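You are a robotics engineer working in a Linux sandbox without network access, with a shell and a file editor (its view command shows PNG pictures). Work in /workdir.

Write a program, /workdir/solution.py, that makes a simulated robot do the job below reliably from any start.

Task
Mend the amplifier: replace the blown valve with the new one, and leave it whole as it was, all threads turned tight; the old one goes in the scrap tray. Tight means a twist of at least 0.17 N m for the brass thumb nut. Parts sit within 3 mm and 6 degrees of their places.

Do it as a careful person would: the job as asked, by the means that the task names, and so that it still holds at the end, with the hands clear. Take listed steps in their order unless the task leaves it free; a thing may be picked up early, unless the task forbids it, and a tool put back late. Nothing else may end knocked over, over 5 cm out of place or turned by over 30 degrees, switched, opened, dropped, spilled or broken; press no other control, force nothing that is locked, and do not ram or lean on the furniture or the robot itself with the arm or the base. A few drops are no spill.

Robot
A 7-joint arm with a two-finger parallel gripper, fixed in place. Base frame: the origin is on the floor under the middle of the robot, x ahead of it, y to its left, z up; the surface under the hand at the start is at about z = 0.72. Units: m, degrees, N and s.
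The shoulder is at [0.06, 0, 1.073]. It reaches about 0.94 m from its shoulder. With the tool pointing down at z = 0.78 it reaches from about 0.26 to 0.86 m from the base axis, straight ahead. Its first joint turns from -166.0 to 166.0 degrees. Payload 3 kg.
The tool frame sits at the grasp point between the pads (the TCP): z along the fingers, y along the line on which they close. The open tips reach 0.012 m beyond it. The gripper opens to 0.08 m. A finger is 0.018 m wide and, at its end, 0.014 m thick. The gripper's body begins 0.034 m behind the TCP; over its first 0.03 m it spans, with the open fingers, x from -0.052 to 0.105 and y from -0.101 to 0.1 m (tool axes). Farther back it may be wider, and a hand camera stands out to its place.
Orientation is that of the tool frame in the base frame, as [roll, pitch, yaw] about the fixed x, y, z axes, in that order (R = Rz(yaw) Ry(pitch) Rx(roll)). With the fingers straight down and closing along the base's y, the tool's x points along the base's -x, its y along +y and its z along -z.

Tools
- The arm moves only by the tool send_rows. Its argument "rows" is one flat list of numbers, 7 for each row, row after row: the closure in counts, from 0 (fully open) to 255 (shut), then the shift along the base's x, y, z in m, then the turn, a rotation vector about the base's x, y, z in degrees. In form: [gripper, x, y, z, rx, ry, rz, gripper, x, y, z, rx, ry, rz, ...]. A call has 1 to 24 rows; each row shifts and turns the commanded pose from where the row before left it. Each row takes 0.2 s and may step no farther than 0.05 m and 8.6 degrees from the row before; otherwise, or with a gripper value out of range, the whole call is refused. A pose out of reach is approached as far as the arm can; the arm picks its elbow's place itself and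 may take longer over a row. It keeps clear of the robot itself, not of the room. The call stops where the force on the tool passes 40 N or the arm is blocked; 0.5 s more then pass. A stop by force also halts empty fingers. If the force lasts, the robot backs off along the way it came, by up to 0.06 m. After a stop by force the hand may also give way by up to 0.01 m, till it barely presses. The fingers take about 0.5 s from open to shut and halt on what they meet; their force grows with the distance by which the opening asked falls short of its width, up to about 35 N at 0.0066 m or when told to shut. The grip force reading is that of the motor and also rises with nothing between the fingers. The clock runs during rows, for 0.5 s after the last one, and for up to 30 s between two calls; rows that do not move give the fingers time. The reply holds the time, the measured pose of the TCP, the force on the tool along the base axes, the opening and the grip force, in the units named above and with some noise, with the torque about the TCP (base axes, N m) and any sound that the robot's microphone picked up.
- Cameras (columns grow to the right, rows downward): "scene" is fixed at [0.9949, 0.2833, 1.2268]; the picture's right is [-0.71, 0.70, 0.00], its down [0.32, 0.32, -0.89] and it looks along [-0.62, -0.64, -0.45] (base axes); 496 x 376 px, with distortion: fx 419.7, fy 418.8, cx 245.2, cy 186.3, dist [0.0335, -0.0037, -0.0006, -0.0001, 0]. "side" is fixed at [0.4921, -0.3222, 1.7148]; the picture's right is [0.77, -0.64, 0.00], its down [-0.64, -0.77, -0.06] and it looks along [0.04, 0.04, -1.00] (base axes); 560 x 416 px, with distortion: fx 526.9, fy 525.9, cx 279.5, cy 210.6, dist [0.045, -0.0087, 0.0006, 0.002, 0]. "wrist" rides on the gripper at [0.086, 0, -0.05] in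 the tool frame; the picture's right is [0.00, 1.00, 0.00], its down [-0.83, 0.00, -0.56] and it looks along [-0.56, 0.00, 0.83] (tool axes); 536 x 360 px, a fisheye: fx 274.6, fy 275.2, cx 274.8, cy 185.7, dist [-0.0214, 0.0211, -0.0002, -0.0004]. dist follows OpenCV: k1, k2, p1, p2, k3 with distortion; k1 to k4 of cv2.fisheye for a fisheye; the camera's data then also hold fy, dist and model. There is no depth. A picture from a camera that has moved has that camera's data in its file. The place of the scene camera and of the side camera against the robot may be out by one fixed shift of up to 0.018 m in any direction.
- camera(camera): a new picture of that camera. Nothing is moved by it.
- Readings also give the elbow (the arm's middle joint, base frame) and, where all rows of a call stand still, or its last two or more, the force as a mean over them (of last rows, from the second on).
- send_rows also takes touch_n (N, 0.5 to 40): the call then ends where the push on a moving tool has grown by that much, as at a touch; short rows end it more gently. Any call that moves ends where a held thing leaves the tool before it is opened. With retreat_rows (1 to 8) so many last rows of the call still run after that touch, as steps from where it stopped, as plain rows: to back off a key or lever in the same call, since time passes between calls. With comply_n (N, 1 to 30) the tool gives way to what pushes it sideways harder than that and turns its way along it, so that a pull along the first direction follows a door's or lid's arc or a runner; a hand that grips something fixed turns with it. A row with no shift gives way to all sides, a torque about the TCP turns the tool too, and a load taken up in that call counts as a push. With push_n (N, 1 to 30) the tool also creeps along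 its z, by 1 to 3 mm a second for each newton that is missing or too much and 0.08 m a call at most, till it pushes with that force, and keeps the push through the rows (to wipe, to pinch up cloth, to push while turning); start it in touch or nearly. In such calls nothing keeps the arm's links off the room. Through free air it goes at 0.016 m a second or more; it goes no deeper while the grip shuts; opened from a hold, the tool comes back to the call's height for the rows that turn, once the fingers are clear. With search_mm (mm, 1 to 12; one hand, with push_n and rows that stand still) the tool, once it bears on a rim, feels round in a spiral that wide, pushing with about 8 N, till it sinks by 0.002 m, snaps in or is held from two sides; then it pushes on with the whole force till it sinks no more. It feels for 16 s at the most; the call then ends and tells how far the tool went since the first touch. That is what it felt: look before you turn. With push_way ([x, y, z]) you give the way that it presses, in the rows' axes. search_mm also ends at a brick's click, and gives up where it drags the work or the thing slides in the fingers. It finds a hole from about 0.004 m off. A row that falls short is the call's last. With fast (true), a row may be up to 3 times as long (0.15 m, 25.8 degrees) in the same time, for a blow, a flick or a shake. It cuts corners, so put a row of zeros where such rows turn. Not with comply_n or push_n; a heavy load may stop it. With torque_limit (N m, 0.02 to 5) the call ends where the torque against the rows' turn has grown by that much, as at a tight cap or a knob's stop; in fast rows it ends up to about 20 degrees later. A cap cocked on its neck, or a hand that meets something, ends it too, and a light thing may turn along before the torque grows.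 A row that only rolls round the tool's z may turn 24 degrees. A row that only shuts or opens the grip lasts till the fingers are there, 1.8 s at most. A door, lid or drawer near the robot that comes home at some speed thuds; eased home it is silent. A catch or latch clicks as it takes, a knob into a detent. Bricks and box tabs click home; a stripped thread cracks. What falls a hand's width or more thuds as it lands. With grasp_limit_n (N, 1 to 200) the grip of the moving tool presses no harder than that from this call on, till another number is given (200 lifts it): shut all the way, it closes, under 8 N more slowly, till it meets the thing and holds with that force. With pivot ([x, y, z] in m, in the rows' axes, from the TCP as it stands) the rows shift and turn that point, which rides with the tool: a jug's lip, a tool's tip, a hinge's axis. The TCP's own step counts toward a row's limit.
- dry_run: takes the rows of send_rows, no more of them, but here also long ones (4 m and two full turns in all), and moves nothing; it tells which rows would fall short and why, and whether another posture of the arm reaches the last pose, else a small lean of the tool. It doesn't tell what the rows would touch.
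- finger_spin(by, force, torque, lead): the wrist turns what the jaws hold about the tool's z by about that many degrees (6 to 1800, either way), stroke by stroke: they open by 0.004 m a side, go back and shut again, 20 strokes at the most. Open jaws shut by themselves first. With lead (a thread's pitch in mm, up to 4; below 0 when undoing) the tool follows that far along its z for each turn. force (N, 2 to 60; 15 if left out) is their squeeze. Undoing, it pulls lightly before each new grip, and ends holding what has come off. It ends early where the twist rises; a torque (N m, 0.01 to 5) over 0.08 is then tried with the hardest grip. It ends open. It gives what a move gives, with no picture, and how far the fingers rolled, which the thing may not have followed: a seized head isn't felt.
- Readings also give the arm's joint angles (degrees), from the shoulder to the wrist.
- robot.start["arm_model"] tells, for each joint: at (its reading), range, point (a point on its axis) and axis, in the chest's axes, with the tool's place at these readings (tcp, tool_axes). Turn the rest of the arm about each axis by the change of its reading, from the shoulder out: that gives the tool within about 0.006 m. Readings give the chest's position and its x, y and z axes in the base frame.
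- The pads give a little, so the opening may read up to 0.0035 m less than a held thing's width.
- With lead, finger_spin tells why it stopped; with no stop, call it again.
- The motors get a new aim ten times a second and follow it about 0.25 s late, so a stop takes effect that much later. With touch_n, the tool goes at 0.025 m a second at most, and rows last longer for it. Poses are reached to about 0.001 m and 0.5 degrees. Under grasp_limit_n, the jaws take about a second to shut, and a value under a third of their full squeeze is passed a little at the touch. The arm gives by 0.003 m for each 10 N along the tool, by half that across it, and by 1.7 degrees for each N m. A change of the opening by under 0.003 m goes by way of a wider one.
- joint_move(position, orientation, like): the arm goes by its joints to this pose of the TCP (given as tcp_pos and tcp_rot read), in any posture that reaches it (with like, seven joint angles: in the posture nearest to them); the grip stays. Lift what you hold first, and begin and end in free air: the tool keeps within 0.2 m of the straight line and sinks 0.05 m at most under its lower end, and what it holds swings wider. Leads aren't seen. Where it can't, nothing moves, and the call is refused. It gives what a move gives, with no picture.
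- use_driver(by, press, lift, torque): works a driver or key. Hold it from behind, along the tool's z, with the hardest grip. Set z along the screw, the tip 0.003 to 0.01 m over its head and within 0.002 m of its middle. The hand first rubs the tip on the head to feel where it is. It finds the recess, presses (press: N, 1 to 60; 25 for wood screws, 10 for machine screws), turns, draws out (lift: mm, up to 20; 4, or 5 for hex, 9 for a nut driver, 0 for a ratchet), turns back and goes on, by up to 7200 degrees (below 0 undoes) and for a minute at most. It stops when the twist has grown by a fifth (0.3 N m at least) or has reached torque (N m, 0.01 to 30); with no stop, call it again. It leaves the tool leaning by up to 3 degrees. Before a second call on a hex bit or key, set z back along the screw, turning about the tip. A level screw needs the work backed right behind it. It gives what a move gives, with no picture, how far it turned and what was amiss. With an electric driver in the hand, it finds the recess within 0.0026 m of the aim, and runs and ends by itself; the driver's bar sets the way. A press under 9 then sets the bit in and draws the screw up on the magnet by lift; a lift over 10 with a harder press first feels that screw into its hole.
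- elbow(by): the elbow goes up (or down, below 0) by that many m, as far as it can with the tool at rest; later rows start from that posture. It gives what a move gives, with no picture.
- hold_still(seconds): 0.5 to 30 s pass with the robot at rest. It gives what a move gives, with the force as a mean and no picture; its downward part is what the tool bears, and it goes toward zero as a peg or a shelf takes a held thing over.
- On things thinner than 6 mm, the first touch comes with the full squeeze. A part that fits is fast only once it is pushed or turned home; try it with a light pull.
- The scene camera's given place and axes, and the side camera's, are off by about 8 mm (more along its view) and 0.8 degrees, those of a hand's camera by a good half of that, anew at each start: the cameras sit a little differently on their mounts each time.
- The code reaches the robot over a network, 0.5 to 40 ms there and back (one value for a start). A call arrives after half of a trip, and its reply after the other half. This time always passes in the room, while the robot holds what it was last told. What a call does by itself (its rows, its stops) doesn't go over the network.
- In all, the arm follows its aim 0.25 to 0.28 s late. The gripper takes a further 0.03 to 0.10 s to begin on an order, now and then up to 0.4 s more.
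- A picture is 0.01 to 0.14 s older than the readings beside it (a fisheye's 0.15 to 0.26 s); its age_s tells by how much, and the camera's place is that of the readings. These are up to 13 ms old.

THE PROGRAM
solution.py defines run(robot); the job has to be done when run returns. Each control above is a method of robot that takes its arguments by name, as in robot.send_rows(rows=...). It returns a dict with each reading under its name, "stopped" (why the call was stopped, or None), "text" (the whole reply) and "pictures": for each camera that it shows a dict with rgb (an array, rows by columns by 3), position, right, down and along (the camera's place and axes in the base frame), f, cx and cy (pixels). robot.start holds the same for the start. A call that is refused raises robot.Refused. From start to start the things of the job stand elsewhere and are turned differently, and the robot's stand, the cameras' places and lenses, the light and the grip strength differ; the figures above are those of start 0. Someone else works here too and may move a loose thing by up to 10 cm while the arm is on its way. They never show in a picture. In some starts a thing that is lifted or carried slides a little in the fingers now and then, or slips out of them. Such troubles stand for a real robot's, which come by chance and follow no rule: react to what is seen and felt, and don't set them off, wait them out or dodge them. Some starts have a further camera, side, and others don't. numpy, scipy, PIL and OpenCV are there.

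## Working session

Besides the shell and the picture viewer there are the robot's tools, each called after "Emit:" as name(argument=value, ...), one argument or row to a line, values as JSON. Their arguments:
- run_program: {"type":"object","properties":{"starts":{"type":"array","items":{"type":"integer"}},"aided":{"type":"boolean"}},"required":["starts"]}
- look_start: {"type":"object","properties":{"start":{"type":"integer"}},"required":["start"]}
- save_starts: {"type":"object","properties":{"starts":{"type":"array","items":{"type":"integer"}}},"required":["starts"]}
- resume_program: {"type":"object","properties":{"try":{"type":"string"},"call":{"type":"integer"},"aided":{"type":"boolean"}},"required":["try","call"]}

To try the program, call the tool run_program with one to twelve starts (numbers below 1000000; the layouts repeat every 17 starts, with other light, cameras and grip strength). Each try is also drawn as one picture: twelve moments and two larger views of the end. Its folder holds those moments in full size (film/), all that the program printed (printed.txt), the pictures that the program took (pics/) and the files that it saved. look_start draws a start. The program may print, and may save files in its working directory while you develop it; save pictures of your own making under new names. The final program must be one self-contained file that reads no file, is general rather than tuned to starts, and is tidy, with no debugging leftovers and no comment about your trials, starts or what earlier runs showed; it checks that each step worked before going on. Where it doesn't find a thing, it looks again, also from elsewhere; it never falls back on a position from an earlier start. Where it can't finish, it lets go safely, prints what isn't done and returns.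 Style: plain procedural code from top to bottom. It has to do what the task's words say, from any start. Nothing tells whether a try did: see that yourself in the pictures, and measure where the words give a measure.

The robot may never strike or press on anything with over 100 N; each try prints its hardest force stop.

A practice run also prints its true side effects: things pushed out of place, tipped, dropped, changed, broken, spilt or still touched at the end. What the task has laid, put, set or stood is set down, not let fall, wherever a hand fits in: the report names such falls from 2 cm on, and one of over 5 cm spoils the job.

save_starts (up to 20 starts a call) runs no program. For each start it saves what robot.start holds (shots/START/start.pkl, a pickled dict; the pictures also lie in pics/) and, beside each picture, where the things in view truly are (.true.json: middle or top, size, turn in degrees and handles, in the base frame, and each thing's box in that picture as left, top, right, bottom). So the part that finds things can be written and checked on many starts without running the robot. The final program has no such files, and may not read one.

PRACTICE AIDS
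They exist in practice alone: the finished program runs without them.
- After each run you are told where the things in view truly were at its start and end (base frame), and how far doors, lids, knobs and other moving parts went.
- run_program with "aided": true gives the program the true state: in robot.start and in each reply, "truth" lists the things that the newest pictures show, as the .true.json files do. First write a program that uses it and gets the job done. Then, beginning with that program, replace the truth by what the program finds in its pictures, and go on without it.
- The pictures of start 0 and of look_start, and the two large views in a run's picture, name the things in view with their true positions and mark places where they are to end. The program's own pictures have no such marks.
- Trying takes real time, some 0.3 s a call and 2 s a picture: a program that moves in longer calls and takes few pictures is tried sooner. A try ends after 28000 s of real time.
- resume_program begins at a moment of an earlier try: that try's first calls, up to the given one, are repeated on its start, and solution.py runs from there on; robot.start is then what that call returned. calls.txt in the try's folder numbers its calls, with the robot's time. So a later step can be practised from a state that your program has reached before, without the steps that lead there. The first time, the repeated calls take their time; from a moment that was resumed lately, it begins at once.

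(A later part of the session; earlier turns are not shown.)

```bash
cd /workdir; cat dev/build.sh; wc -l src/*.py; dev/build.sh final; wc -l solution.py; ls runs | tail -5
```

```text
#!/bin/bash
cd /workdir; if [ "$1" = final ]; then cat src/*.py > solution.py; else cat src/*.py dev/dbg.py "$@" > solution.py; fi; python3 -c "import ast;ast.parse(open('solution.py').read())" && python3 -m pyflakes solution.py 2>/dev/null | head
   80 src/a_head.py
  349 src/b_motion.py
  119 src/c_camera.py
  254 src/d_fit.py
  189 src/e_find.py
  303 src/f_handle.py
  224 src/g_steps.py
 1518 total
1518 solution.py
051_start91
051_start92
051_start94
051_start95
051_start96
```

```bash
cd /workdir; cat src/a_head.py src/b_motion.py src/c_camera.py
```

```text
"""Replace the blown valve of the amplifier and close the amplifier again."""

from collections import Counter
from itertools import product

import cv2
import numpy as np
from scipy import ndimage, optimize
from scipy.spatial.transform import Rotation

SHOULDER = np.array([0.06, 0.0, 1.073])
LENS = np.array([0.086, 0.0, -0.05])
GAZE = np.array([-0.562, 0.0, 0.827])
UP = np.array([0.0, 0.0, 1.0])
TABLE = 0.72

# The amplifier's frame lies on the table under the cage: x along the cage, y to the back.
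DECK = 0.048
SOCKET = -0.044
SEATS = {"left nut": np.array([-0.106, 0.0, DECK + 0.002]), "right nut": np.array([0.106, 0.0, DECK + 0.002]),
         "cage": np.array([0.0, 0.0, DECK]), "shield": np.array([SOCKET, 0.0, DECK]),
         "blown valve": np.array([SOCKET, 0.0, DECK + 0.001]), "new valve": np.array([SOCKET, 0.0, DECK + 0.001])}

# Solids are rounded upright blocks: middle x and y, half sizes x and y, corner radius, bottom, top.
SOLIDS = {
    "amplifier": [(0.0, 0.036, 0.13, 0.074, 0.0, 0.0, DECK),
                  (0.04, -0.045, 0.035, 0.007, 0.0, 0.012, 0.036),
                  (-0.062, 0.078, 0.037, 0.016, 0.0, DECK, 0.112),
                  (-0.062, 0.078, 0.028, 0.028, 0.0, DECK, 0.10),
                  (0.032, 0.078, 0.028, 0.016, 0.0, DECK, 0.098),
                  (0.032, 0.078, 0.02, 0.026, 0.0, DECK, 0.09),
                  (0.1, 0.08, 0.0, 0.0, 0.015, DECK, 0.103),
                  (0.004, 0.0, 0.0, 0.0, 0.011, DECK, 0.122),
                  (0.044, 0.0, 0.0, 0.0, 0.011, DECK, 0.122),
                  (SOCKET, 0.0, 0.0, 0.0, 0.013, DECK, 0.064),
                  (-0.106, 0.0, 0.0, 0.0, 0.003, DECK, 0.064),
                  (0.106, 0.0, 0.0, 0.0, 0.003, DECK, 0.064)],
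    "cage": [(0.0, 0.0, 0.066, 0.026, 0.0, 0.0, 0.088), (0.0, 0.0, 0.12, 0.014, 0.0, 0.0, 0.002)],
    "shield": [(0.0, 0.0, 0.0, 0.0, 0.015, 0.0, 0.062)],
    "valve": [(0.0, 0.0, 0.0, 0.0, 0.011, 0.0, 0.056)],
    "nut": [(0.0, 0.0, 0.0, 0.0, 0.012, 0.0045, 0.014), (0.0, 0.0, 0.0, 0.0, 0.006, 0.0, 0.0045)],
    "tray": [(0.0, 0.0, 0.065, 0.05, 0.0, 0.0, 0.004),
             (0.0, 0.048, 0.065, 0.002, 0.0, 0.0, 0.028), (0.0, -0.048, 0.065, 0.002, 0.0, 0.0, 0.028),
             (0.063, 0.0, 0.002, 0.05, 0.0, 0.0, 0.028), (-0.063, 0.0, 0.002, 0.05, 0.0, 0.0, 0.028)],
    "holder": [(0.0, 0.0, 0.04, 0.04, 0.0, 0.0, 0.008), (0.0, 0.0, 0.023, 0.023, 0.0, 0.0, 0.026)],
}

# For each kind of part: the height of the grip, the width there, the opening beforehand, the squeeze, the lift that frees it.
GRIPS = {"nut": (0.017, 0.0235, 0.04, 200.0, 0.035), "cage": (0.072, 0.052, 0.08, 60.0, 0.095),
         "shield": (0.049, 0.0297, 0.05, 200.0, 0.07), "valve": (0.044, 0.0212, 0.044, 15.0, 0.04)}

# The lean of the hand that grips a thing to tip it up.
ASLANT = 48.0

# How high a part catches when it misses its seat, and how high a nut stands when it is free of its thread.
RIM = 0.016
THREAD = 0.0065

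# Half the length of a pad's stroke along a nut, and how far a leaning pad's middle is from the TCP at the nut's height.
STROKE = 0.0085
PAD_MIDDLE = 0.0023

state = {}
world = {}


class Trouble(Exception):
    """A step did not work."""


def attempt(action, *arguments):
    """Do something; false, with the reason printed, if it went wrong."""
    try:
        action(*arguments)
    except (Trouble, state["robot"].Refused) as trouble:
        print(f"Trouble: {trouble}.")
        return False
    return True


# ---------------------------------------------------------------- geometry

def wrap(angle, around=0.0):
    return (angle - around + 180.0) % 360.0 - 180.0 + around


def heading(angle):
    return np.array([np.cos(np.radians(angle)), np.sin(np.radians(angle)), 0.0])


def direction(vector):
    return np.degrees(np.arctan2(vector[1], vector[0]))


def bearing(point):
    return direction(point - SHOULDER)


def at_height(point, z):
    return np.array([point[0], point[1], z])


def apart(one, other):
    return np.hypot(one[0] - other[0], one[1] - other[1])


def attitude(yaw, lean=0.0):
    """Fingers down, camera facing along yaw; the hand leans that way by lean."""
    return Rotation.from_euler("ZY", [yaw, lean + 180.0], degrees=True)


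def backward(yaw, lean):
    return np.sin(np.radians(lean)) * heading(yaw) + np.cos(np.radians(lean)) * UP


def kind(name):
    return name.split()[-1]


def thing(at, yaw=0.0, lying=False, inverted=False):
    """A place: the middle of the underside, and the turn (if lying, the way its top points)."""
    return {"at": np.array(at, float), "yaw": float(yaw), "lying": lying, "inverted": inverted}


def local(place, points):
    """Points given in the frame of a place, in the base frame."""
    axes = np.array([heading(place["yaw"]), heading(place["yaw"] + 90.0), UP])
    return place["at"] + np.asarray(points, float) @ axes


def within(place, points):
    """Points given in the base frame, in the frame of a place."""
    axes = np.array([heading(place["yaw"]), heading(place["yaw"] + 90.0), UP])
    return (np.asarray(points) - place["at"]) @ axes.T


def on_amplifier(x, y, z):
    return local(world["amplifier"], (x, y, z))


def seat_of(name):
    return thing(on_amplifier(*SEATS[name]), world["amplifier"]["yaw"])


def size(name):
    """A part's radius, if it is round, and its height."""
    return SOLIDS[kind(name)][0][4], SOLIDS[kind(name)][0][6]


def own_frame(name, place):
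    """Origin and axes of the frame in which a thing stands upright on its foot."""
    radius, height = size(name)
    along, across = heading(place["yaw"]), heading(place["yaw"] + 90.0)
    if place["lying"]:
        return place["at"] - height / 2 * along + radius * UP, np.array([-UP, across, along])
    if place["inverted"]:
        return place["at"] + height * UP, np.array([-along, across, -UP])
    return place["at"], np.array([along, across, UP])


def placed(name, place, points):
    """Points given in a thing's own frame, in the base frame."""
    origin, axes = own_frame(name, place)
    return origin + points @ axes


def moved_by(place, shift, turn=0.0):
    return dict(place, at=place["at"] + shift, yaw=place["yaw"] + turn)


def distance_to(name, place, points):
    """How far each point is from a thing; below zero inside it."""
    origin, axes = own_frame(name, place)
    inner = (points - origin) @ axes.T
    x, y, z = inner[..., 0:1], inner[..., 1:2], inner[..., 2:3]
    cx, cy, half_x, half_y, radius, bottom, top = np.array(SOLIDS[kind(name)]).T
    dx, dy = np.abs(x - cx) - half_x, np.abs(y - cy) - half_y
    side = np.hypot(np.maximum(dx, 0), np.maximum(dy, 0)) + np.minimum(np.maximum(dx, dy), 0) - radius
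    over = np.maximum(bottom - z, z - top)
    return (np.hypot(np.maximum(side, 0), np.maximum(over, 0)) + np.minimum(np.maximum(side, over), 0)).min(axis=-1)


def support(name, points):
    """The height at which a thing would rest over each point: on the table, or on the flat top of another."""
    height = np.full(np.shape(points)[:-1], TABLE)
    for other, place in world.items():
        inner = within(place, points)
        for x, y, half_x, half_y, _, _, top in SOLIDS[kind(other)] if other != name else []:
            over = (np.abs(inner[..., 0] - x) < half_x) & (np.abs(inner[..., 1] - y) < half_y) & (min(half_x, half_y) > 0.012)
            height = np.where(over, np.maximum(height, place["at"][2] + top), height)
    return height


# ---------------------------------------------------------------- room for the hand and the arm

def loft(sections, step):
    """Points on a body given by sections (distance behind the TCP, x from, x to, y from, y to)."""
    sections = np.array(sections)
    points = []
    for back in np.linspace(sections[0, 0], sections[-1, 0], int(np.ptp(sections[:, 0]) / step) + 2):
        x0, x1, y0, y1 = (np.interp(back, sections[:, 0], sections[:, i]) for i in range(1, 5))
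        xs, ys = np.linspace(x0, x1, int((x1 - x0) / step) + 2), np.linspace(y0, y1, int((y1 - y0) / step) + 2)
        points += [(x, y, -back) for x in xs for y in ys if back == sections[0, 0] or x in (x0, x1) or y in (y0, y1)]
    return np.array(points)


FINGER = loft([(-0.012, -0.009, 0.009, 0.0, 0.014), (0.008, -0.009, 0.009, 0.0, 0.016), (0.037, -0.011, 0.011, 0.0, 0.027)], 0.008)
PALM = np.vstack([loft([(0.037, -0.018, 0.018, -0.101, 0.101), (0.07, -0.026, 0.026, -0.101, 0.101), (0.1, -0.032, 0.032, -0.098, 0.098)], 0.012),
                  loft([(0.045, -0.052, -0.02, -0.022, 0.022), (0.09, -0.052, -0.02, -0.022, 0.022)], 0.012),
                  loft([(0.043, 0.075, 0.097, -0.022, 0.022), (0.055, 0.07, 0.108, -0.022, 0.022), (0.085, 0.03, 0.11, -0.022, 0.022)], 0.012),
                  loft([(0.1, -0.045, 0.045, -0.045, 0.045), (0.2, -0.055, 0.055, -0.055, 0.055)], 0.025)])


def table_map(layer, points):
    """The values of one of the table's maps under points."""
    grid = state["table"]["grid"]
    cells = np.clip(np.round((points - grid[0, 0])[:, :2] / 0.01).astype(int), 0, len(grid) - 1)
    return state["table"][layer][cells[:, 0], cells[:, 1]]


def clearance(point, yaw, lean, width, skip=(), load=None, above=0.0):
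    """The least gap between the things on the table and what is above a height of the hand and its load."""
    finger = FINGER + (0.0, width / 2, 0.0)
    parts = [PALM, finger, finger * (1.0, -1.0, 1.0)] + ([] if load is None else [load])
    points = attitude(yaw, lean).apply(np.vstack(parts)) + point
    palm, points = points[:len(PALM)], points[points[:, 2] > above]
    gap = np.min(palm[:, 2] - (table_map("ground", palm) if "table" in state else TABLE))
    for name, place in world.items():
        if name not in skip and apart(place["at"], point) < 0.45:
            gap = min(gap, distance_to(name, place, points).min())
    return gap


def wrist_yaw(point, yaw):
    """The same yaw, written so that it lies in the range of the last joint."""
    return wrap(yaw, bearing(point) + 45.0)


def arm_shape(point, yaw, lean):
    """About how far the arm stretches to its wrist, and how far the wrist is bent in the arm's plane."""
    back = backward(yaw, lean)
    wrist = point + 0.207 * back - SHOULDER
    along = wrist @ back
    span = np.hypot(along, np.linalg.norm(wrist - along * back) - 0.088)
    tilt = np.arctan2(back @ heading(direction(wrist)), back[2])
    rise = np.arctan2(wrist[2] + 0.088 * np.sin(tilt), np.hypot(*wrist[:2]) - 0.088 * np.cos(tilt))
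    forearm = rise - np.arccos(np.clip((0.0476 + span ** 2) / (0.7856 * span), -1.0, 1.0))
    return span, 78.0 + np.degrees(forearm + tilt)


def arm_room(point, yaw, lean):
    """About the degrees left to the nearest limit of the arm: its stretch or a wrist joint's stop."""
    span, bend = arm_shape(point, yaw, lean)
    return min(2000.0 * (0.716 - span), bend + 30.0, 164.0 - abs(wrap(yaw - bearing(point) - 45.0)))


# ---------------------------------------------------------------- moving the arm

def note(reply):
    turn = Rotation.from_euler("xyz", reply["tcp_rot"], degrees=True)
    yaw = direction(turn.apply([0.0, 1.0, 0.0])) - 90.0
    back = turn.apply([0.0, 0.0, -1.0])
    tcp = np.array(reply["tcp_pos"])
    state.update(reply=reply, tcp=tcp, turn=turn, width=reply["gripper_width"], yaw=wrist_yaw(tcp, yaw),
                 lean=np.degrees(np.arctan2(back @ heading(yaw), back[2])),
                 snapped=state.get("snapped") or "heard: snap" in reply["text"])
    return reply


def row(shift=(0.0, 0.0, 0.0), turn=(0.0, 0.0, 0.0), width=None):
    """One row; a width, once given, holds for all later rows."""
    if width is not None:
        state["closure"] = float(np.clip(255.0 * (1.0 - width / 0.08), 0.0, 255.0))
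    return [state["closure"], *shift, *turn]


def flat(rows):
    return [float(value) for one in rows for value in one]


def send(rows, **options):
    """Run the rows; true if they all ran."""
    for first in range(0, len(rows), 24):
        reply = note(state["robot"].send_rows(rows=flat(rows[first:first + 24]), **options))
        if reply["stopped"] or "out of reach" in reply["text"]:
            return False
    return True


def path_rows(poses, step=0.045, swing=8.0, pause=2):
    """Rows that lead from the present pose through poses given as (point, yaw, lean), with a pause at each."""
    rows = []
    point, yaw, lean, turn = state["tcp"], state["yaw"], state["lean"], state["turn"]
    for goal, goal_yaw, goal_lean in poses:
        goal_yaw = wrist_yaw(goal, goal_yaw)
        count = int(max(1, np.ceil(np.linalg.norm(goal - point) / step),
                        np.ceil(np.hypot(goal_yaw - yaw, goal_lean - lean) / swing)))
        askew = (turn * attitude(yaw, lean).inv()).as_rotvec()
        for part in np.arange(1, count + 1) / count:
            after = Rotation.from_rotvec(askew * (1 - part)) * attitude(yaw + part * (goal_yaw - yaw), lean + part * (goal_lean - lean))
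            change = (after * turn.inv()).as_rotvec(degrees=True)
            rows.append(row((goal - point) / count, change * min(1.0, (swing + 0.5) / (np.linalg.norm(change) + 1e-9))))
            turn = after
        rows += [row()] * pause
        point, yaw, lean = goal, goal_yaw, goal_lean
    return rows


def shift_rows(by, turn=(0.0, 0.0, 0.0), step=0.045, swing=8.0):
    count = int(max(1, np.ceil(np.linalg.norm(by) / step), np.ceil(np.linalg.norm(turn) / swing)))
    return [row(np.asarray(by) / count, np.asarray(turn) / count)] * count


def shift(by, turn=(0.0, 0.0, 0.0), step=0.045, swing=8.0, **options):
    return send(shift_rows(by, turn, step, swing), **options)


def move(point, yaw, lean, step=0.045, **options):
    return send(path_rows([(point, yaw, lean)], step, pause=1), **options)


def settle(point, yaw, lean, within=0.0005):
    """Take out what the last move left of its error."""
    for _ in range(4):
        miss = point - state["tcp"]
        angle = (attitude(yaw, lean) * state["turn"].inv()).as_rotvec(degrees=True)
        if np.linalg.norm(miss) < within and np.linalg.norm(angle) < 0.4:
            return
        gain = 1.0 if np.linalg.norm(miss) > 0.0015 else 0.7
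        if not send(shift_rows(gain * miss, gain * angle) + [row()]):
            raise Trouble("the hand is held up")


def jaws(width, force=200.0):
    send([row(width=width)], grasp_limit_n=force)


def force_now():
    """The mean force on the tool at rest."""
    send([row()] * 3)
    return np.array(state["reply"].get("mean force", state["reply"]["contact_force"]))


def touch_down(depth, force=2.5):
    """Sink slowly; true if something was met."""
    return not shift((0.0, 0.0, -depth), step=0.0012, touch_n=force)


def between(start, goal):
    (point, yaw, lean), (end, end_yaw, end_lean) = start, goal
    yaw, end_yaw = wrist_yaw(point, yaw), wrist_yaw(end, end_yaw)
    count = int(max(np.linalg.norm(end - point) / 0.02, abs(end_yaw - yaw) / 10.0, abs(end_lean - lean) / 8.0)) + 1
    return [(point + part * (end - point), yaw + part * (end_yaw - yaw), lean + part * (end_lean - lean))
            for part in np.arange(count + 1) / count]


def leg_gap(start, goal, width, load):
    """The least clearance between two poses; below zero also where the arm cannot follow."""
    poses = between(start, goal)
    if min(arm_room(*pose) for pose in poses) < min(0.0, arm_room(*start) - 2.0):
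        return -1.0
    return min(clearance(*pose, width, (), load) for pose in poses)


def ways_to(goal, load):
    """Ways to a pose, the lowest first: up, across and down. A straight wrist may flip, so upright crossings go before it."""
    point, yaw, lean = state["tcp"], state["yaw"], state["lean"]
    safe = TABLE + 0.09 + (0.02 if load is None else max(0.0, -attitude(*goal[1:]).apply(load)[:, 2].min() - 0.015))
    if apart(point, goal[0]) < 0.01 and abs(wrap(goal[1] - yaw)) < 3.0 and abs(goal[2] - lean) < 3.0:
        yield [goal]
    last_resorts = []
    for eased in (0.0, 8.0, 16.0):
        first, last = (min(0.0, one + eased) if one < 0.0 else one for one in (lean, goal[2]))
        for height in max(min(point[2], goal[0][2]), safe) + np.arange(0.0, 0.25, 0.015):
            leave, arrive = (at_height(p, max(p[2], height)) for p in (point, goal[0]))
            inner = [p - max(0.0, apart(p, SHOULDER) - 0.62) * heading(bearing(p)) for p in (leave, arrive)]
            direct = [(leave, yaw, first), (arrive, goal[1], last), goal]
            if min(arm_shape(*pose)[1] for pose in between(*direct[:2])) > 15.0:
                yield direct
            else:
                last_resorts.append(direct)
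            yield [direct[0], (inner[0], yaw, 0.0), (inner[1], goal[1], 0.0), *direct[1:]]
    yield from last_resorts


def take_way(point, yaw, lean):
    """Go to a pose, if there is a way; only its first and last legs may pass close to things."""
    width, load = max(state["width"], 0.08 * (1.0 - state["closure"] / 255.0)), state.get("load")
    start, goal = (state["tcp"], state["yaw"], state["lean"]), (point, yaw, lean)
    leaving, arriving = (min(0.02, clearance(*pose, width, (), load)) - 0.003 for pose in (start, goal))
    for way in ways_to(goal, load):
        needs = [leaving] + [0.02] * (len(way) - 2) + [arriving] if len(way) > 1 else [min(leaving, arriving)]
        legs = list(zip([start] + way, way))
        if any(leg_gap(*leg, width, load) < need for leg, need in zip(legs, needs)):
            continue
        way = [end for begin, end in legs if np.linalg.norm(end[0] - begin[0]) > 1e-4 or end[1:] != begin[1:]] or [goal]
        if "would fall short" in state["robot"].dry_run(rows=flat(path_rows(way, 0.3, 40.0, 0))):
            continue
        if not send(path_rows(way, 0.045 if load is None else 0.03) + [row()]):
            raise Trouble("the hand was stopped on its way")
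        return True
    return False


def high_point(angle):
    return at_height(SHOULDER + 0.48 * heading(angle), 1.05)


def wrist_flipped():
    joints = state["reply"]["joint angles"]
    return joints[5] < 0.0 and abs(joints[4]) > 100.0


def unwind():
    """Take the hand high over the table, and there bring the arm back to its plain posture."""
    angle = bearing(state["tcp"])
    if any(take_way(high_point(angle), angle, lean) for lean in sorted((-50.0, -35.0, -20.0, 0.0), reverse=not wrist_flipped())):
        note(state["robot"].joint_move(position=high_point(angle).tolist(), orientation=attitude(angle).as_euler("xyz", degrees=True).tolist(),
                                       like=[float(angle), -10.0, 0.0, 125.0, 0.0, 60.0, -45.0]))


def travel(point, yaw, lean=0.0):
    """Go to a pose; an arm that has wound itself up unwinds first."""
    if "load" not in state and (abs(state["reply"]["joint angles"][2]) > 60.0 or wrist_flipped()):
        unwind()
    if not take_way(point, yaw, lean):
        unwind()
        if not take_way(point, yaw, lean):
            raise Trouble("there is no clear way for the hand")

# ---------------------------------------------------------------- the wrist camera

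def ramp(value, low, high):
    return np.clip((value - low) / (high - low), 0.0, 1.0)


def blur(image, sigma):
    return cv2.GaussianBlur(image, (0, 0), sigma)


def camera_pose(picture, mount=None):
    """Place and axes of the camera, with the error of its mount taken out."""
    mount = state["mount"] if mount is None else mount
    return picture["position"] + picture["axes"] @ mount[:3], picture["axes"] @ Rotation.from_rotvec(mount[3:]).as_matrix()


def stretch(picture, angle):
    k, square = picture["dist"], angle * angle
    return 1.0 + square * (k[0] + square * (k[1] + square * (k[2] + square * k[3])))


def project(picture, points, mount=None):
    lens, axes = camera_pose(picture, mount)
    seen = (np.asarray(points) - lens) @ axes
    off = np.hypot(seen[..., 0], seen[..., 1]) + 1e-12
    angle = np.minimum(np.arctan2(off, seen[..., 2]), 1.5)
    flat_view = seen[..., :2] * (angle * stretch(picture, angle) / off)[..., None]
    return flat_view * (picture["f"], picture["fy"]) + (picture["cx"], picture["cy"])


def sample(image, pixels):
    """The image's values at a table of pixels; zero outside it."""
    return cv2.remap(image, np.ascontiguousarray(pixels, np.float32), None, cv2.INTER_LINEAR)


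def paint(mask, pixels, value, margin):
    hull = cv2.convexHull(np.round(pixels).astype(np.int32))
    cv2.fillConvexPoly(mask, hull, value)
    cv2.polylines(mask, [hull], True, value, 2 * margin + 1)


def colour_layers(colour):
    """Layers that tell, from 0 to 1, what each pixel looks like; colours count from the table's green."""
    logs = np.log(blur(colour, 1.0) + 4.0)
    warm, cool = logs[..., 0] - logs[..., 1], logs[..., 2] - logs[..., 1]
    if "tint" not in state:
        green = (warm + cool < -0.1) & (warm < 0.1) & (cool > -0.45) & (logs[..., 1] > 4.0)
        state["tint"] = [float(np.median(one[green])) for one in (warm, cool, logs[..., 1])]
    warm, cool = warm - state["tint"][0], cool - state["tint"][1]
    grey = colour.mean(axis=2)
    detail = blur(np.abs(blur(grey, 0.9) - blur(grey, 1.8)) / (blur(grey, 4.0) + 20.0), 1.5)
    busy = ramp(detail - 1.5 * np.percentile(detail, 30), 0.002, 0.014)
    table = ramp(0.17 - np.hypot(np.maximum(warm, -0.6 * warm), 0.7 * cool), 0.0, 0.06) * (1.0 - busy)
    red, yellow = ramp(warm + cool, 0.45, 0.75), ramp(-cool - 0.5 * warm, 0.3, 0.55)
    wood = ramp(0.25 - np.hypot(warm - 0.42, cool + 0.28), 0.0, 0.1)
    bare = table * ramp(logs[..., 1] - state["tint"][2], -0.55, -0.35) * (1.0 - ramp(blur(warm + cool, 1.5), 0.06, 0.12))
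    paper = ramp(logs[..., 1] - state["tint"][2], 0.0, 0.2) * ramp(warm, 0.08, 0.14) * (1.0 - np.maximum(red, yellow))
    return {"red": red, "yellow": yellow, "wood": wood, "bare": bare, "paper": paper,
            "grey": (1.0 - table) * (1.0 - np.maximum(np.maximum(red, yellow), wood))}


def edge_layers(colour):
    """Images in which outlines are steps, and the way in which edges run (as twice their angle)."""
    smooth = blur(colour, 0.7)
    red, green, blue = (smooth[..., i] * np.exp(-tint) for i, tint in enumerate((state["tint"][0], 0.0, state["tint"][1])))
    level = blur(smooth.mean(axis=2), 5.0) + 20.0
    steps = {"red": (red - green) / level, "yellow": (green - blue) / level, "any": np.log(smooth + 20.0)}
    down, across = np.gradient(blur(steps["any"], 0.6), axis=(0, 1))
    power = (across ** 2 + down ** 2).sum(axis=2)
    grain = np.dstack([(across ** 2 - down ** 2).sum(axis=2), 2.0 * (across * down).sum(axis=2)])
    return {"steps": steps, "grain": blur(grain / (power + 8.0 * np.percentile(power, 30) + 2e-4)[..., None], 0.8)}


def prepared(taken):
    picture = dict(taken)
    left, _, right = np.linalg.svd(np.array([taken["right"], taken["down"], taken["along"]]).T)
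    colour = taken["rgb"].astype(np.float32)
    picture.update(colour_layers(colour), axes=left @ right)
    picture.update(edge_layers(colour))
    rows, columns = np.indices(colour.shape[:2])
    mask = (np.hypot(columns - taken["cx"], rows - taken["cy"]) < 1.05 * taken["f"]).astype(np.float32)
    finger = np.vstack([FINGER, [(0.012, 0.035, -0.045), (0.012, -0.012, -0.045)]]) + (0.0, state["width"] / 2, 0.0)
    for part in [finger, finger * (1.0, -1.0, 1.0)] + ([state["load"]] if "load" in state else []):
        paint(mask, project(picture, state["turn"].apply(part) + state["tcp"]), 0.0, 8)
    picture["open"] = cv2.erode(mask, np.ones((5, 5)), borderValue=0.0)
    return picture


def take_picture():
    return prepared(state["robot"].camera(camera="wrist")["pictures"]["wrist"])


def viewpoint(point, yaw, lean, distance):
    """Where the TCP is when the camera has the point before it at this distance."""
    return point - attitude(yaw, lean).apply(LENS + distance * GAZE)


def hidden(lens, points, scene):
    """Which points lie behind the things of the scene."""
    way = (lens - points) / np.linalg.norm(lens - points, axis=1, keepdims=True)
    probes = points[:, None] + way[:, None] * np.arange(0.004, 0.12, 0.007)[:, None]
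    gaps = [distance_to(name, place, probes).min(axis=1) for name, place in scene.items() if apart(place["at"], points[0]) < 0.35]
    return np.min(gaps + [np.ones(len(points))], axis=0) < -0.0008


def look_at(point, yaw, lean, distance, name=None):
    """A picture of the point from about this side, or from the nearest side with room, and with a view of the named thing."""
    others = {other: place for other, place in world.items() if name not in (None, other)}
    choices = []
    for turn, tip, more in product(range(-120, 121, 15), (0, -10, 10, -20, 20), (0.0, 0.03, 0.06, 0.1)):
        tcp = viewpoint(point, yaw + turn, lean + tip, distance + more)
        blocked = hidden(tcp + attitude(yaw + turn, lean + tip).apply(LENS), point[None], others)[0]
        choices.append((abs(turn) + 1.5 * abs(tip) + 600.0 * more + 80.0 * blocked, (tcp, yaw + turn, lean + tip)))
    for _, pose in sorted(choices, key=lambda one: one[0]):
        if pose[0][2] > TABLE + 0.03 and arm_room(*pose) > 15.0 and clearance(*pose, state["width"], (), state.get("load")) > 0.02:
            travel(*pose)
            return take_picture()
    raise Trouble("there is no room to look")
```

```bash
cd /workdir; cat src/f_handle.py
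```

```text
# ---------------------------------------------------------------- picking up and setting down

def surface(name, place):
    """Points on a thing, in the base frame."""
    points = []
    for x, y, half_x, half_y, radius, bottom, top in SOLIDS[kind(name)]:
        spans = (x - half_x - 0.8 * radius, x + half_x + 0.8 * radius), (y - half_y - 0.8 * radius, y + half_y + 0.8 * radius), (bottom, top)
        points.append(block(*[np.linspace(low, high, int((high - low) / 0.022) + 2) for low, high in spans]))
    return placed(name, place, np.vstack(points))


def grip_point(name, place):
    if place["lying"]:
        return place["at"] + 0.01 * heading(place["yaw"]) + (size(name)[0] + 0.0055) * UP
    if place["inverted"]:
        return place["at"] + 0.004 * heading(place["yaw"]) + max(0.016, size(name)[1] / 2) * UP
    return place["at"] + GRIPS[kind(name)][0] * UP


def roomiest(name, point, yaws, lean, slack=3.0):
    """Of the yaws, the first ones preferred, the one that leaves hand and arm most room; None if there is none."""
    best, best_yaw = -np.inf, None
    for rank, yaw in enumerate(yaws):
        arm = min(arm_room(point + rise * UP, yaw, lean) for rise in (0.0, 0.1))
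        gap = clearance(point, yaw, lean, GRIPS[kind(name)][2], (name,)) if arm > slack else 0.0
        value = 1000.0 * min(gap, 0.015) + 0.3 * min(arm, 20.0) - 0.1 * rank
        if gap > 0.003 and value > best:
            best, best_yaw = value, yaw
    return best_yaw


def all_round(yaw, step=15):
    return [yaw + turn for turn in sorted(range(step - 180, 181, step), key=abs)]


def grip_yaw(name, place, lean=0.0):
    """How to turn the hand for a thing, or None. A long one is gripped the same way round each time, if that can be done."""
    for yaws in ([place["yaw"]], [place["yaw"] + 180.0]) if name == "cage" or place["lying"] else [all_round(place["yaw"], 10)]:
        yaw = roomiest(name, grip_point(name, place), yaws, lean, 5.0)
        if yaw is not None:
            return yaw
    return None


def seat_yaw(name, lean=0.0):
    yaw = grip_yaw(name, seat_of(name), lean)
    if yaw is None:
        raise Trouble(f"there is no room for the hand at the seat of the {name}")
    return yaw


def free_places(name, yaws):
    """Places on the bare table, the nearest first, that keep well away from the other things."""
    spots = state["table"]["grid"][::2, ::2].reshape(-1, 3)
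    out, room = np.linalg.norm((spots - SHOULDER)[:, :2], axis=1), table_map("room", spots)
    cost = np.linalg.norm(spots - world["amplifier"]["at"], axis=1) + 3.0 * np.maximum(np.abs(out - 0.52) - 0.06, 0.0)
    cost += 2.0 * np.maximum(0.08 - room, 0.0)
    for other in ("new valve", "tray"):
        if other in world and other != name:
            cost += 3.0 * np.maximum(0.24 - np.linalg.norm(spots - world[other]["at"], axis=1), 0.0)
    usable = np.flatnonzero((out > 0.36) & (out < 0.7) & (room > 0.03))
    for margin in (0.06, 0.035):
        for spot in spots[usable[np.argsort(cost[usable])]]:
            for yaw in yaws:
                place = thing(spot, yaw, *state["posture"])
                points = surface(name, place)
                if table_map("room", points).min() > 0.7 * margin and all(
                        distance_to(other, world[other], points).min() > margin for other in world if other != name):
                    yield place


def is_held():
    return state["width"] > 0.005


def fits_jaws(name):
    return abs(state["width"] - GRIPS[kind(name)][1]) < 0.004


def grasp(name, point, yaw, lean, opening=None):
    """Come down round a thing after a last look, and shut the jaws on it; with an opening given, any hold will do."""
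    row(width=opening or GRIPS[kind(name)][2])
    travel(point + 0.045 * UP, yaw, lean)
    confirm("amplifier" if name in state["fitted"] else name)
    settle(point + 0.045 * UP, yaw, lean)
    state["unsure"].add(name)
    state["tried"].append((point, yaw, lean))
    if not move(point, yaw, lean, 0.003, touch_n=4.0):
        raise Trouble(f"the fingers met something beside the {name}")
    settle(point, yaw, lean)
    jaws(0.0, GRIPS[kind(name)][3])
    if not (is_held() if opening else fits_jaws(name)):
        raise Trouble(f"the fingers did not close on the {name}")
    state["unsure"].remove(name)
    state["tried"].clear()


def lift(name, place):
    """Draw the gripped thing straight up; from here on it is the hand's load."""
    to_tool = state["turn"].inv()
    foot = to_tool.apply(place["at"] - state["tcp"]) * (1.0, 0.0, 1.0)
    state.update(held=name, foot=foot, load=to_tool.apply(surface(name, place) - place["at"]) + foot,
                 twist=state["yaw"] - place["yaw"] if place["lying"] else 0.0, posture=(place["lying"], place["inverted"]))
    state["fitted"].discard(name)
    del world[name]
    raised = shift(0.02 * UP, step=0.003) and shift((GRIPS[kind(name)][4] - 0.02) * UP, step=0.01)
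    if not (raised and is_held()):
        raise Trouble(f"the {name} did not come up with the hand")


def release(name, place):
    """Open the jaws on a thing that now rests at a place, and rise clear of it."""
    if not is_held():
        raise Trouble(f"the {name} has left the fingers")
    del state["held"], state["load"]
    world[name] = place
    jaws(min(0.08, max(GRIPS[kind(name)][2], state["width"] + 0.012)), GRIPS[kind(name)][3])
    if not shift(0.045 * UP, step=0.012):
        raise Trouble(f"the hand did not come free of the {name}")


def set_down(name, place, yaw, lean):
    """Lower the held thing till it rests, which is the sooner if it has slid down in the fingers."""
    goal = place["at"] - attitude(yaw, lean).apply(state["foot"])
    travel(goal + 0.032 * UP, yaw, lean)
    settle(goal + 0.032 * UP, yaw, lean)
    if not touch_down(0.042) or state["tcp"][2] - goal[2] > 0.026:
        state["table"]["room"][np.linalg.norm((state["table"]["grid"] - goal)[..., :2], axis=-1) < 0.06] = 0.0
        raise Trouble(f"the {name} did not come to rest")
    release(name, dict(place, at=at_height(state["tcp"] + state["turn"].apply(state["foot"]), place["at"][2])))


def park(name, lean=None):
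    """Set the held thing down on a free part of the table; one that is not upright, so that it can be tipped up there."""
    lean = round(state["lean"]) if lean is None else lean
    for place in free_places(name, all_round(state["yaw"] - state["twist"], 45)):
        yaw = place["yaw"] + state["twist"]
        grips = [(place["at"] - attitude(yaw, lean).apply(state["foot"]), [yaw], lean)]
        grips += [(grip_point(name, place), [place["yaw"]], ASLANT)] if any(state["posture"]) else []
        if all(roomiest(name, *grip, 20.0) is not None for grip in grips):
            return set_down(name, place, yaw, lean)
    raise Trouble(f"there is no free place for the {name}")


def odd_grip(name, place, least):
    """An untried grip for a cramped or far thing, or None. Plain ones go before leaning, off-centre and lengthwise ones."""
    middle = at_height(place["at"], max(grip_point(name, place)[2], place["at"][2] + 0.0175))
    points, slides = surface(name, place), (0.008, 0.016) if place["lying"] and kind(name) != "nut" else (0.004,)
    leans = (0.0, -10.0, -20.0) + (() if name == "cage" else (10.0, 20.0, -30.0, 30.0, 45.0, -40.0))
    if name == "cage":
        turns = [(0,), (180,)]
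    elif place["lying"]:
        turns = [(0, 180), (15, -15, 165, 195), (90, -90), range(0, 360, 15) if kind(name) == "nut" else (75, 105, -75, -105)]
    else:
        turns = [range(0, 360, 10)]
    for group, rise, slide, lean in product(turns, (0.0, 0.003), (0.0, *slides), leans):
        choices = [(least, None)]
        for turn, offset in product(group, {slide, -slide}):
            yaw = place["yaw"] + turn
            girth = np.ptp(points @ heading(yaw + 90.0)) + 0.4 * size(name)[0] if place["lying"] else GRIPS[kind(name)][1]
            point, opening = middle + offset * heading(yaw) + rise * UP, min(girth + 0.011, 0.08)
            over_it = abs(offset * np.cos(np.radians(turn))) > 0.9 * slide or slide < 0.005
            tried = any(np.linalg.norm(point - one) < 0.005 and abs(wrap(yaw - one_yaw)) < 12.0 and lean == one_lean
                        for one, one_yaw, one_lean in state["tried"])
            if over_it and not tried and min(arm_room(point + up * UP, yaw, lean) for up in (0.0, 0.1)) > 8.0:
                choices.append((clearance(point, yaw, lean, opening, (name,)), (point, yaw, lean, opening)))
        grip = max(choices, key=lambda one: one[0])[1]
        if grip:
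            return grip
    return None


def bring_over(name):
    """Take a thing from a cramped or far place to a free one; false if the hand has no room for that."""
    place = world[name]
    grip = odd_grip(name, place, 0.0025) or odd_grip(name, place, -0.002)
    if grip is None:
        return False
    grasp(name, *grip)
    lift(name, place)
    park(name)
    state["fallen"].discard(name)
    find(name)
    return True


def tip_up(name):
    """Grip a thing aslant and give it a quarter turn: from upside down to lying, or from lying to upright."""
    place, (radius, height) = world[name], size(name)
    if place["inverted"]:
        place["yaw"] = grip_yaw(name, place, ASLANT) or place["yaw"]
    point = grip_point(name, place)
    if roomiest(name, point, [place["yaw"]], ASLANT, 5.0) is None:
        return False
    grasp(name, point, place["yaw"], ASLANT)
    below = (-radius, 0.0, height / 2) if place["inverted"] else (-height / 2, 0.0, radius)
    foot = state["turn"].inv().apply(local(place, below) - state["tcp"]) * (1.0, 0.0, 1.0)
    lift(name, place)
    state.update(foot=foot, posture=(place["inverted"], False))
    park(name, ASLANT - 90.0 if place["lying"] and kind(name) != "nut" else -30.0)
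    find(name)
    return True


def feel_on_seat(name):
    """A part that slipped over its seat may have dropped back onto it, or onto its rim."""
    at = seat_of(name)["at"]
    if kind(name) != "nut" and name in world and apart(world[name]["at"], at) < 0.02:
        height = top_height(name)
        if -0.003 < height < RIM + 0.004:
            world[name]["at"] = at + height * UP
            state["unsure"].remove(name)


def gather():
    """Find whatever may have tumbled, and get it off the amplifier."""
    for name in sorted(state["fallen"]):
        if name in state["unsure"]:
            feel_on_seat(name)
        if name in state["unsure"]:
            find(name)
        if world[name]["at"][2] < TABLE + 0.03:
            state["fallen"].remove(name)
        else:
            bring_over(name)


def fetch(name, lean=0.0):
    """Pick a thing up from the table, upright."""
    if name in state["unsure"]:
        find(name)
    for _ in range(6):
        place = world[name]
        upright = not (place["lying"] or place["inverted"])
        yaw = grip_yaw(name, place, lean) if upright else None
        if yaw is not None:
            grasp(name, grip_point(name, place), yaw, lean)
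            return lift(name, place)
        if (upright or not tip_up(name)) and not bring_over(name):
            raise Trouble(f"there is no room for the hand at the {name}")
    raise Trouble(f"the {name} does not stand")


# ---------------------------------------------------------------- seating parts

def likeliest(misses):
    """Where to try a seat next, along the tool's x and y from where it should be, after misses at such offsets."""
    offsets = square_grid((0.0, 0.0), 0.005, 0.0002)[..., :2]
    odds = (1.0 + np.sum((offsets / (0.002, 0.0016)) ** 2, axis=-1)) ** -2.0
    for miss in misses:
        odds *= 1.0 - 0.93 * (np.linalg.norm(offsets - miss, axis=-1) < 0.0008)
    return offsets[np.unravel_index(blur(odds, 3.0).argmax(), odds.shape)]


def seat(name, yaw, lean):
    """Lower the held part onto its seat, feeling round for it where it catches on the rim."""
    place, rest = seat_of(name), THREAD if kind(name) == "nut" else 0.0
    goal = place["at"] - attitude(yaw, lean).apply(state["foot"])
    over = goal + GRIPS[kind(name)][4] * UP
    travel(over, yaw, lean)
    if name != "cage":
        confirm("amplifier")
    settle(over, yaw, lean)
    move(goal + (RIM + 0.004) * UP, yaw, lean, 0.002, touch_n=3.0)
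    hover = max(state["tcp"][2], goal[2] + RIM + 0.002)
    if hover > goal[2] + RIM + 0.012:
        raise Trouble(f"the {name} caught on its way down")
    snaps, state["snapped"], misses = kind(name) in ("valve", "shield"), False, []
    force, sunk = {"valve": (16.0, 0.008), "shield": (2.5, 0.013)}.get(kind(name), (2.5, (RIM + rest) / 2))
    axes = np.array([heading(yaw), heading(yaw + 90.0)])
    for _ in range(30 if snaps else 2):
        shift((hover - state["tcp"][2]) * UP, step=0.005)
        settle(at_height(goal + likeliest(misses) @ axes, hover), yaw, lean, 0.0003)
        touch_down(hover - goal[2] + 0.01, force)
        if not is_held():
            break
        if not snaps and state["tcp"][2] - goal[2] > sunk:
            send([row()] * 3, push_n=5.5, search_mm=5, push_way=[0, 0, -1])
        if snaps and not state["snapped"] and state["tcp"][2] - goal[2] < sunk:
            send([row()] * 8, push_n=force + 5.0)
        if state["snapped"] or (not snaps and -0.004 < state["tcp"][2] - goal[2] < sunk):
            release(name, place)
            state["fitted"].add(name)
            return
        misses.append(axes @ (state["tcp"] - goal))
        hover = max(hover, state["tcp"][2] + 0.0015)
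    raise Trouble(f"the {name} did not go onto its seat")


def top_height(name):
    """Feel with the shut fingers how far a fitted part's top is above where it should be."""
    place = seat_of(name)
    yaw = seat_yaw(name)
    top = place["at"] + (size(name)[1] + 0.0123) * UP + 0.005 * heading(yaw + 90.0)
    row(width=0.0)
    travel(top + 0.035 * UP, yaw)
    move(top + 0.02 * UP, yaw, 0.0, 0.005)
    touch_down(0.03)
    height = state["tcp"][2] - top[2]
    shift(0.03 * UP)
    return height
```

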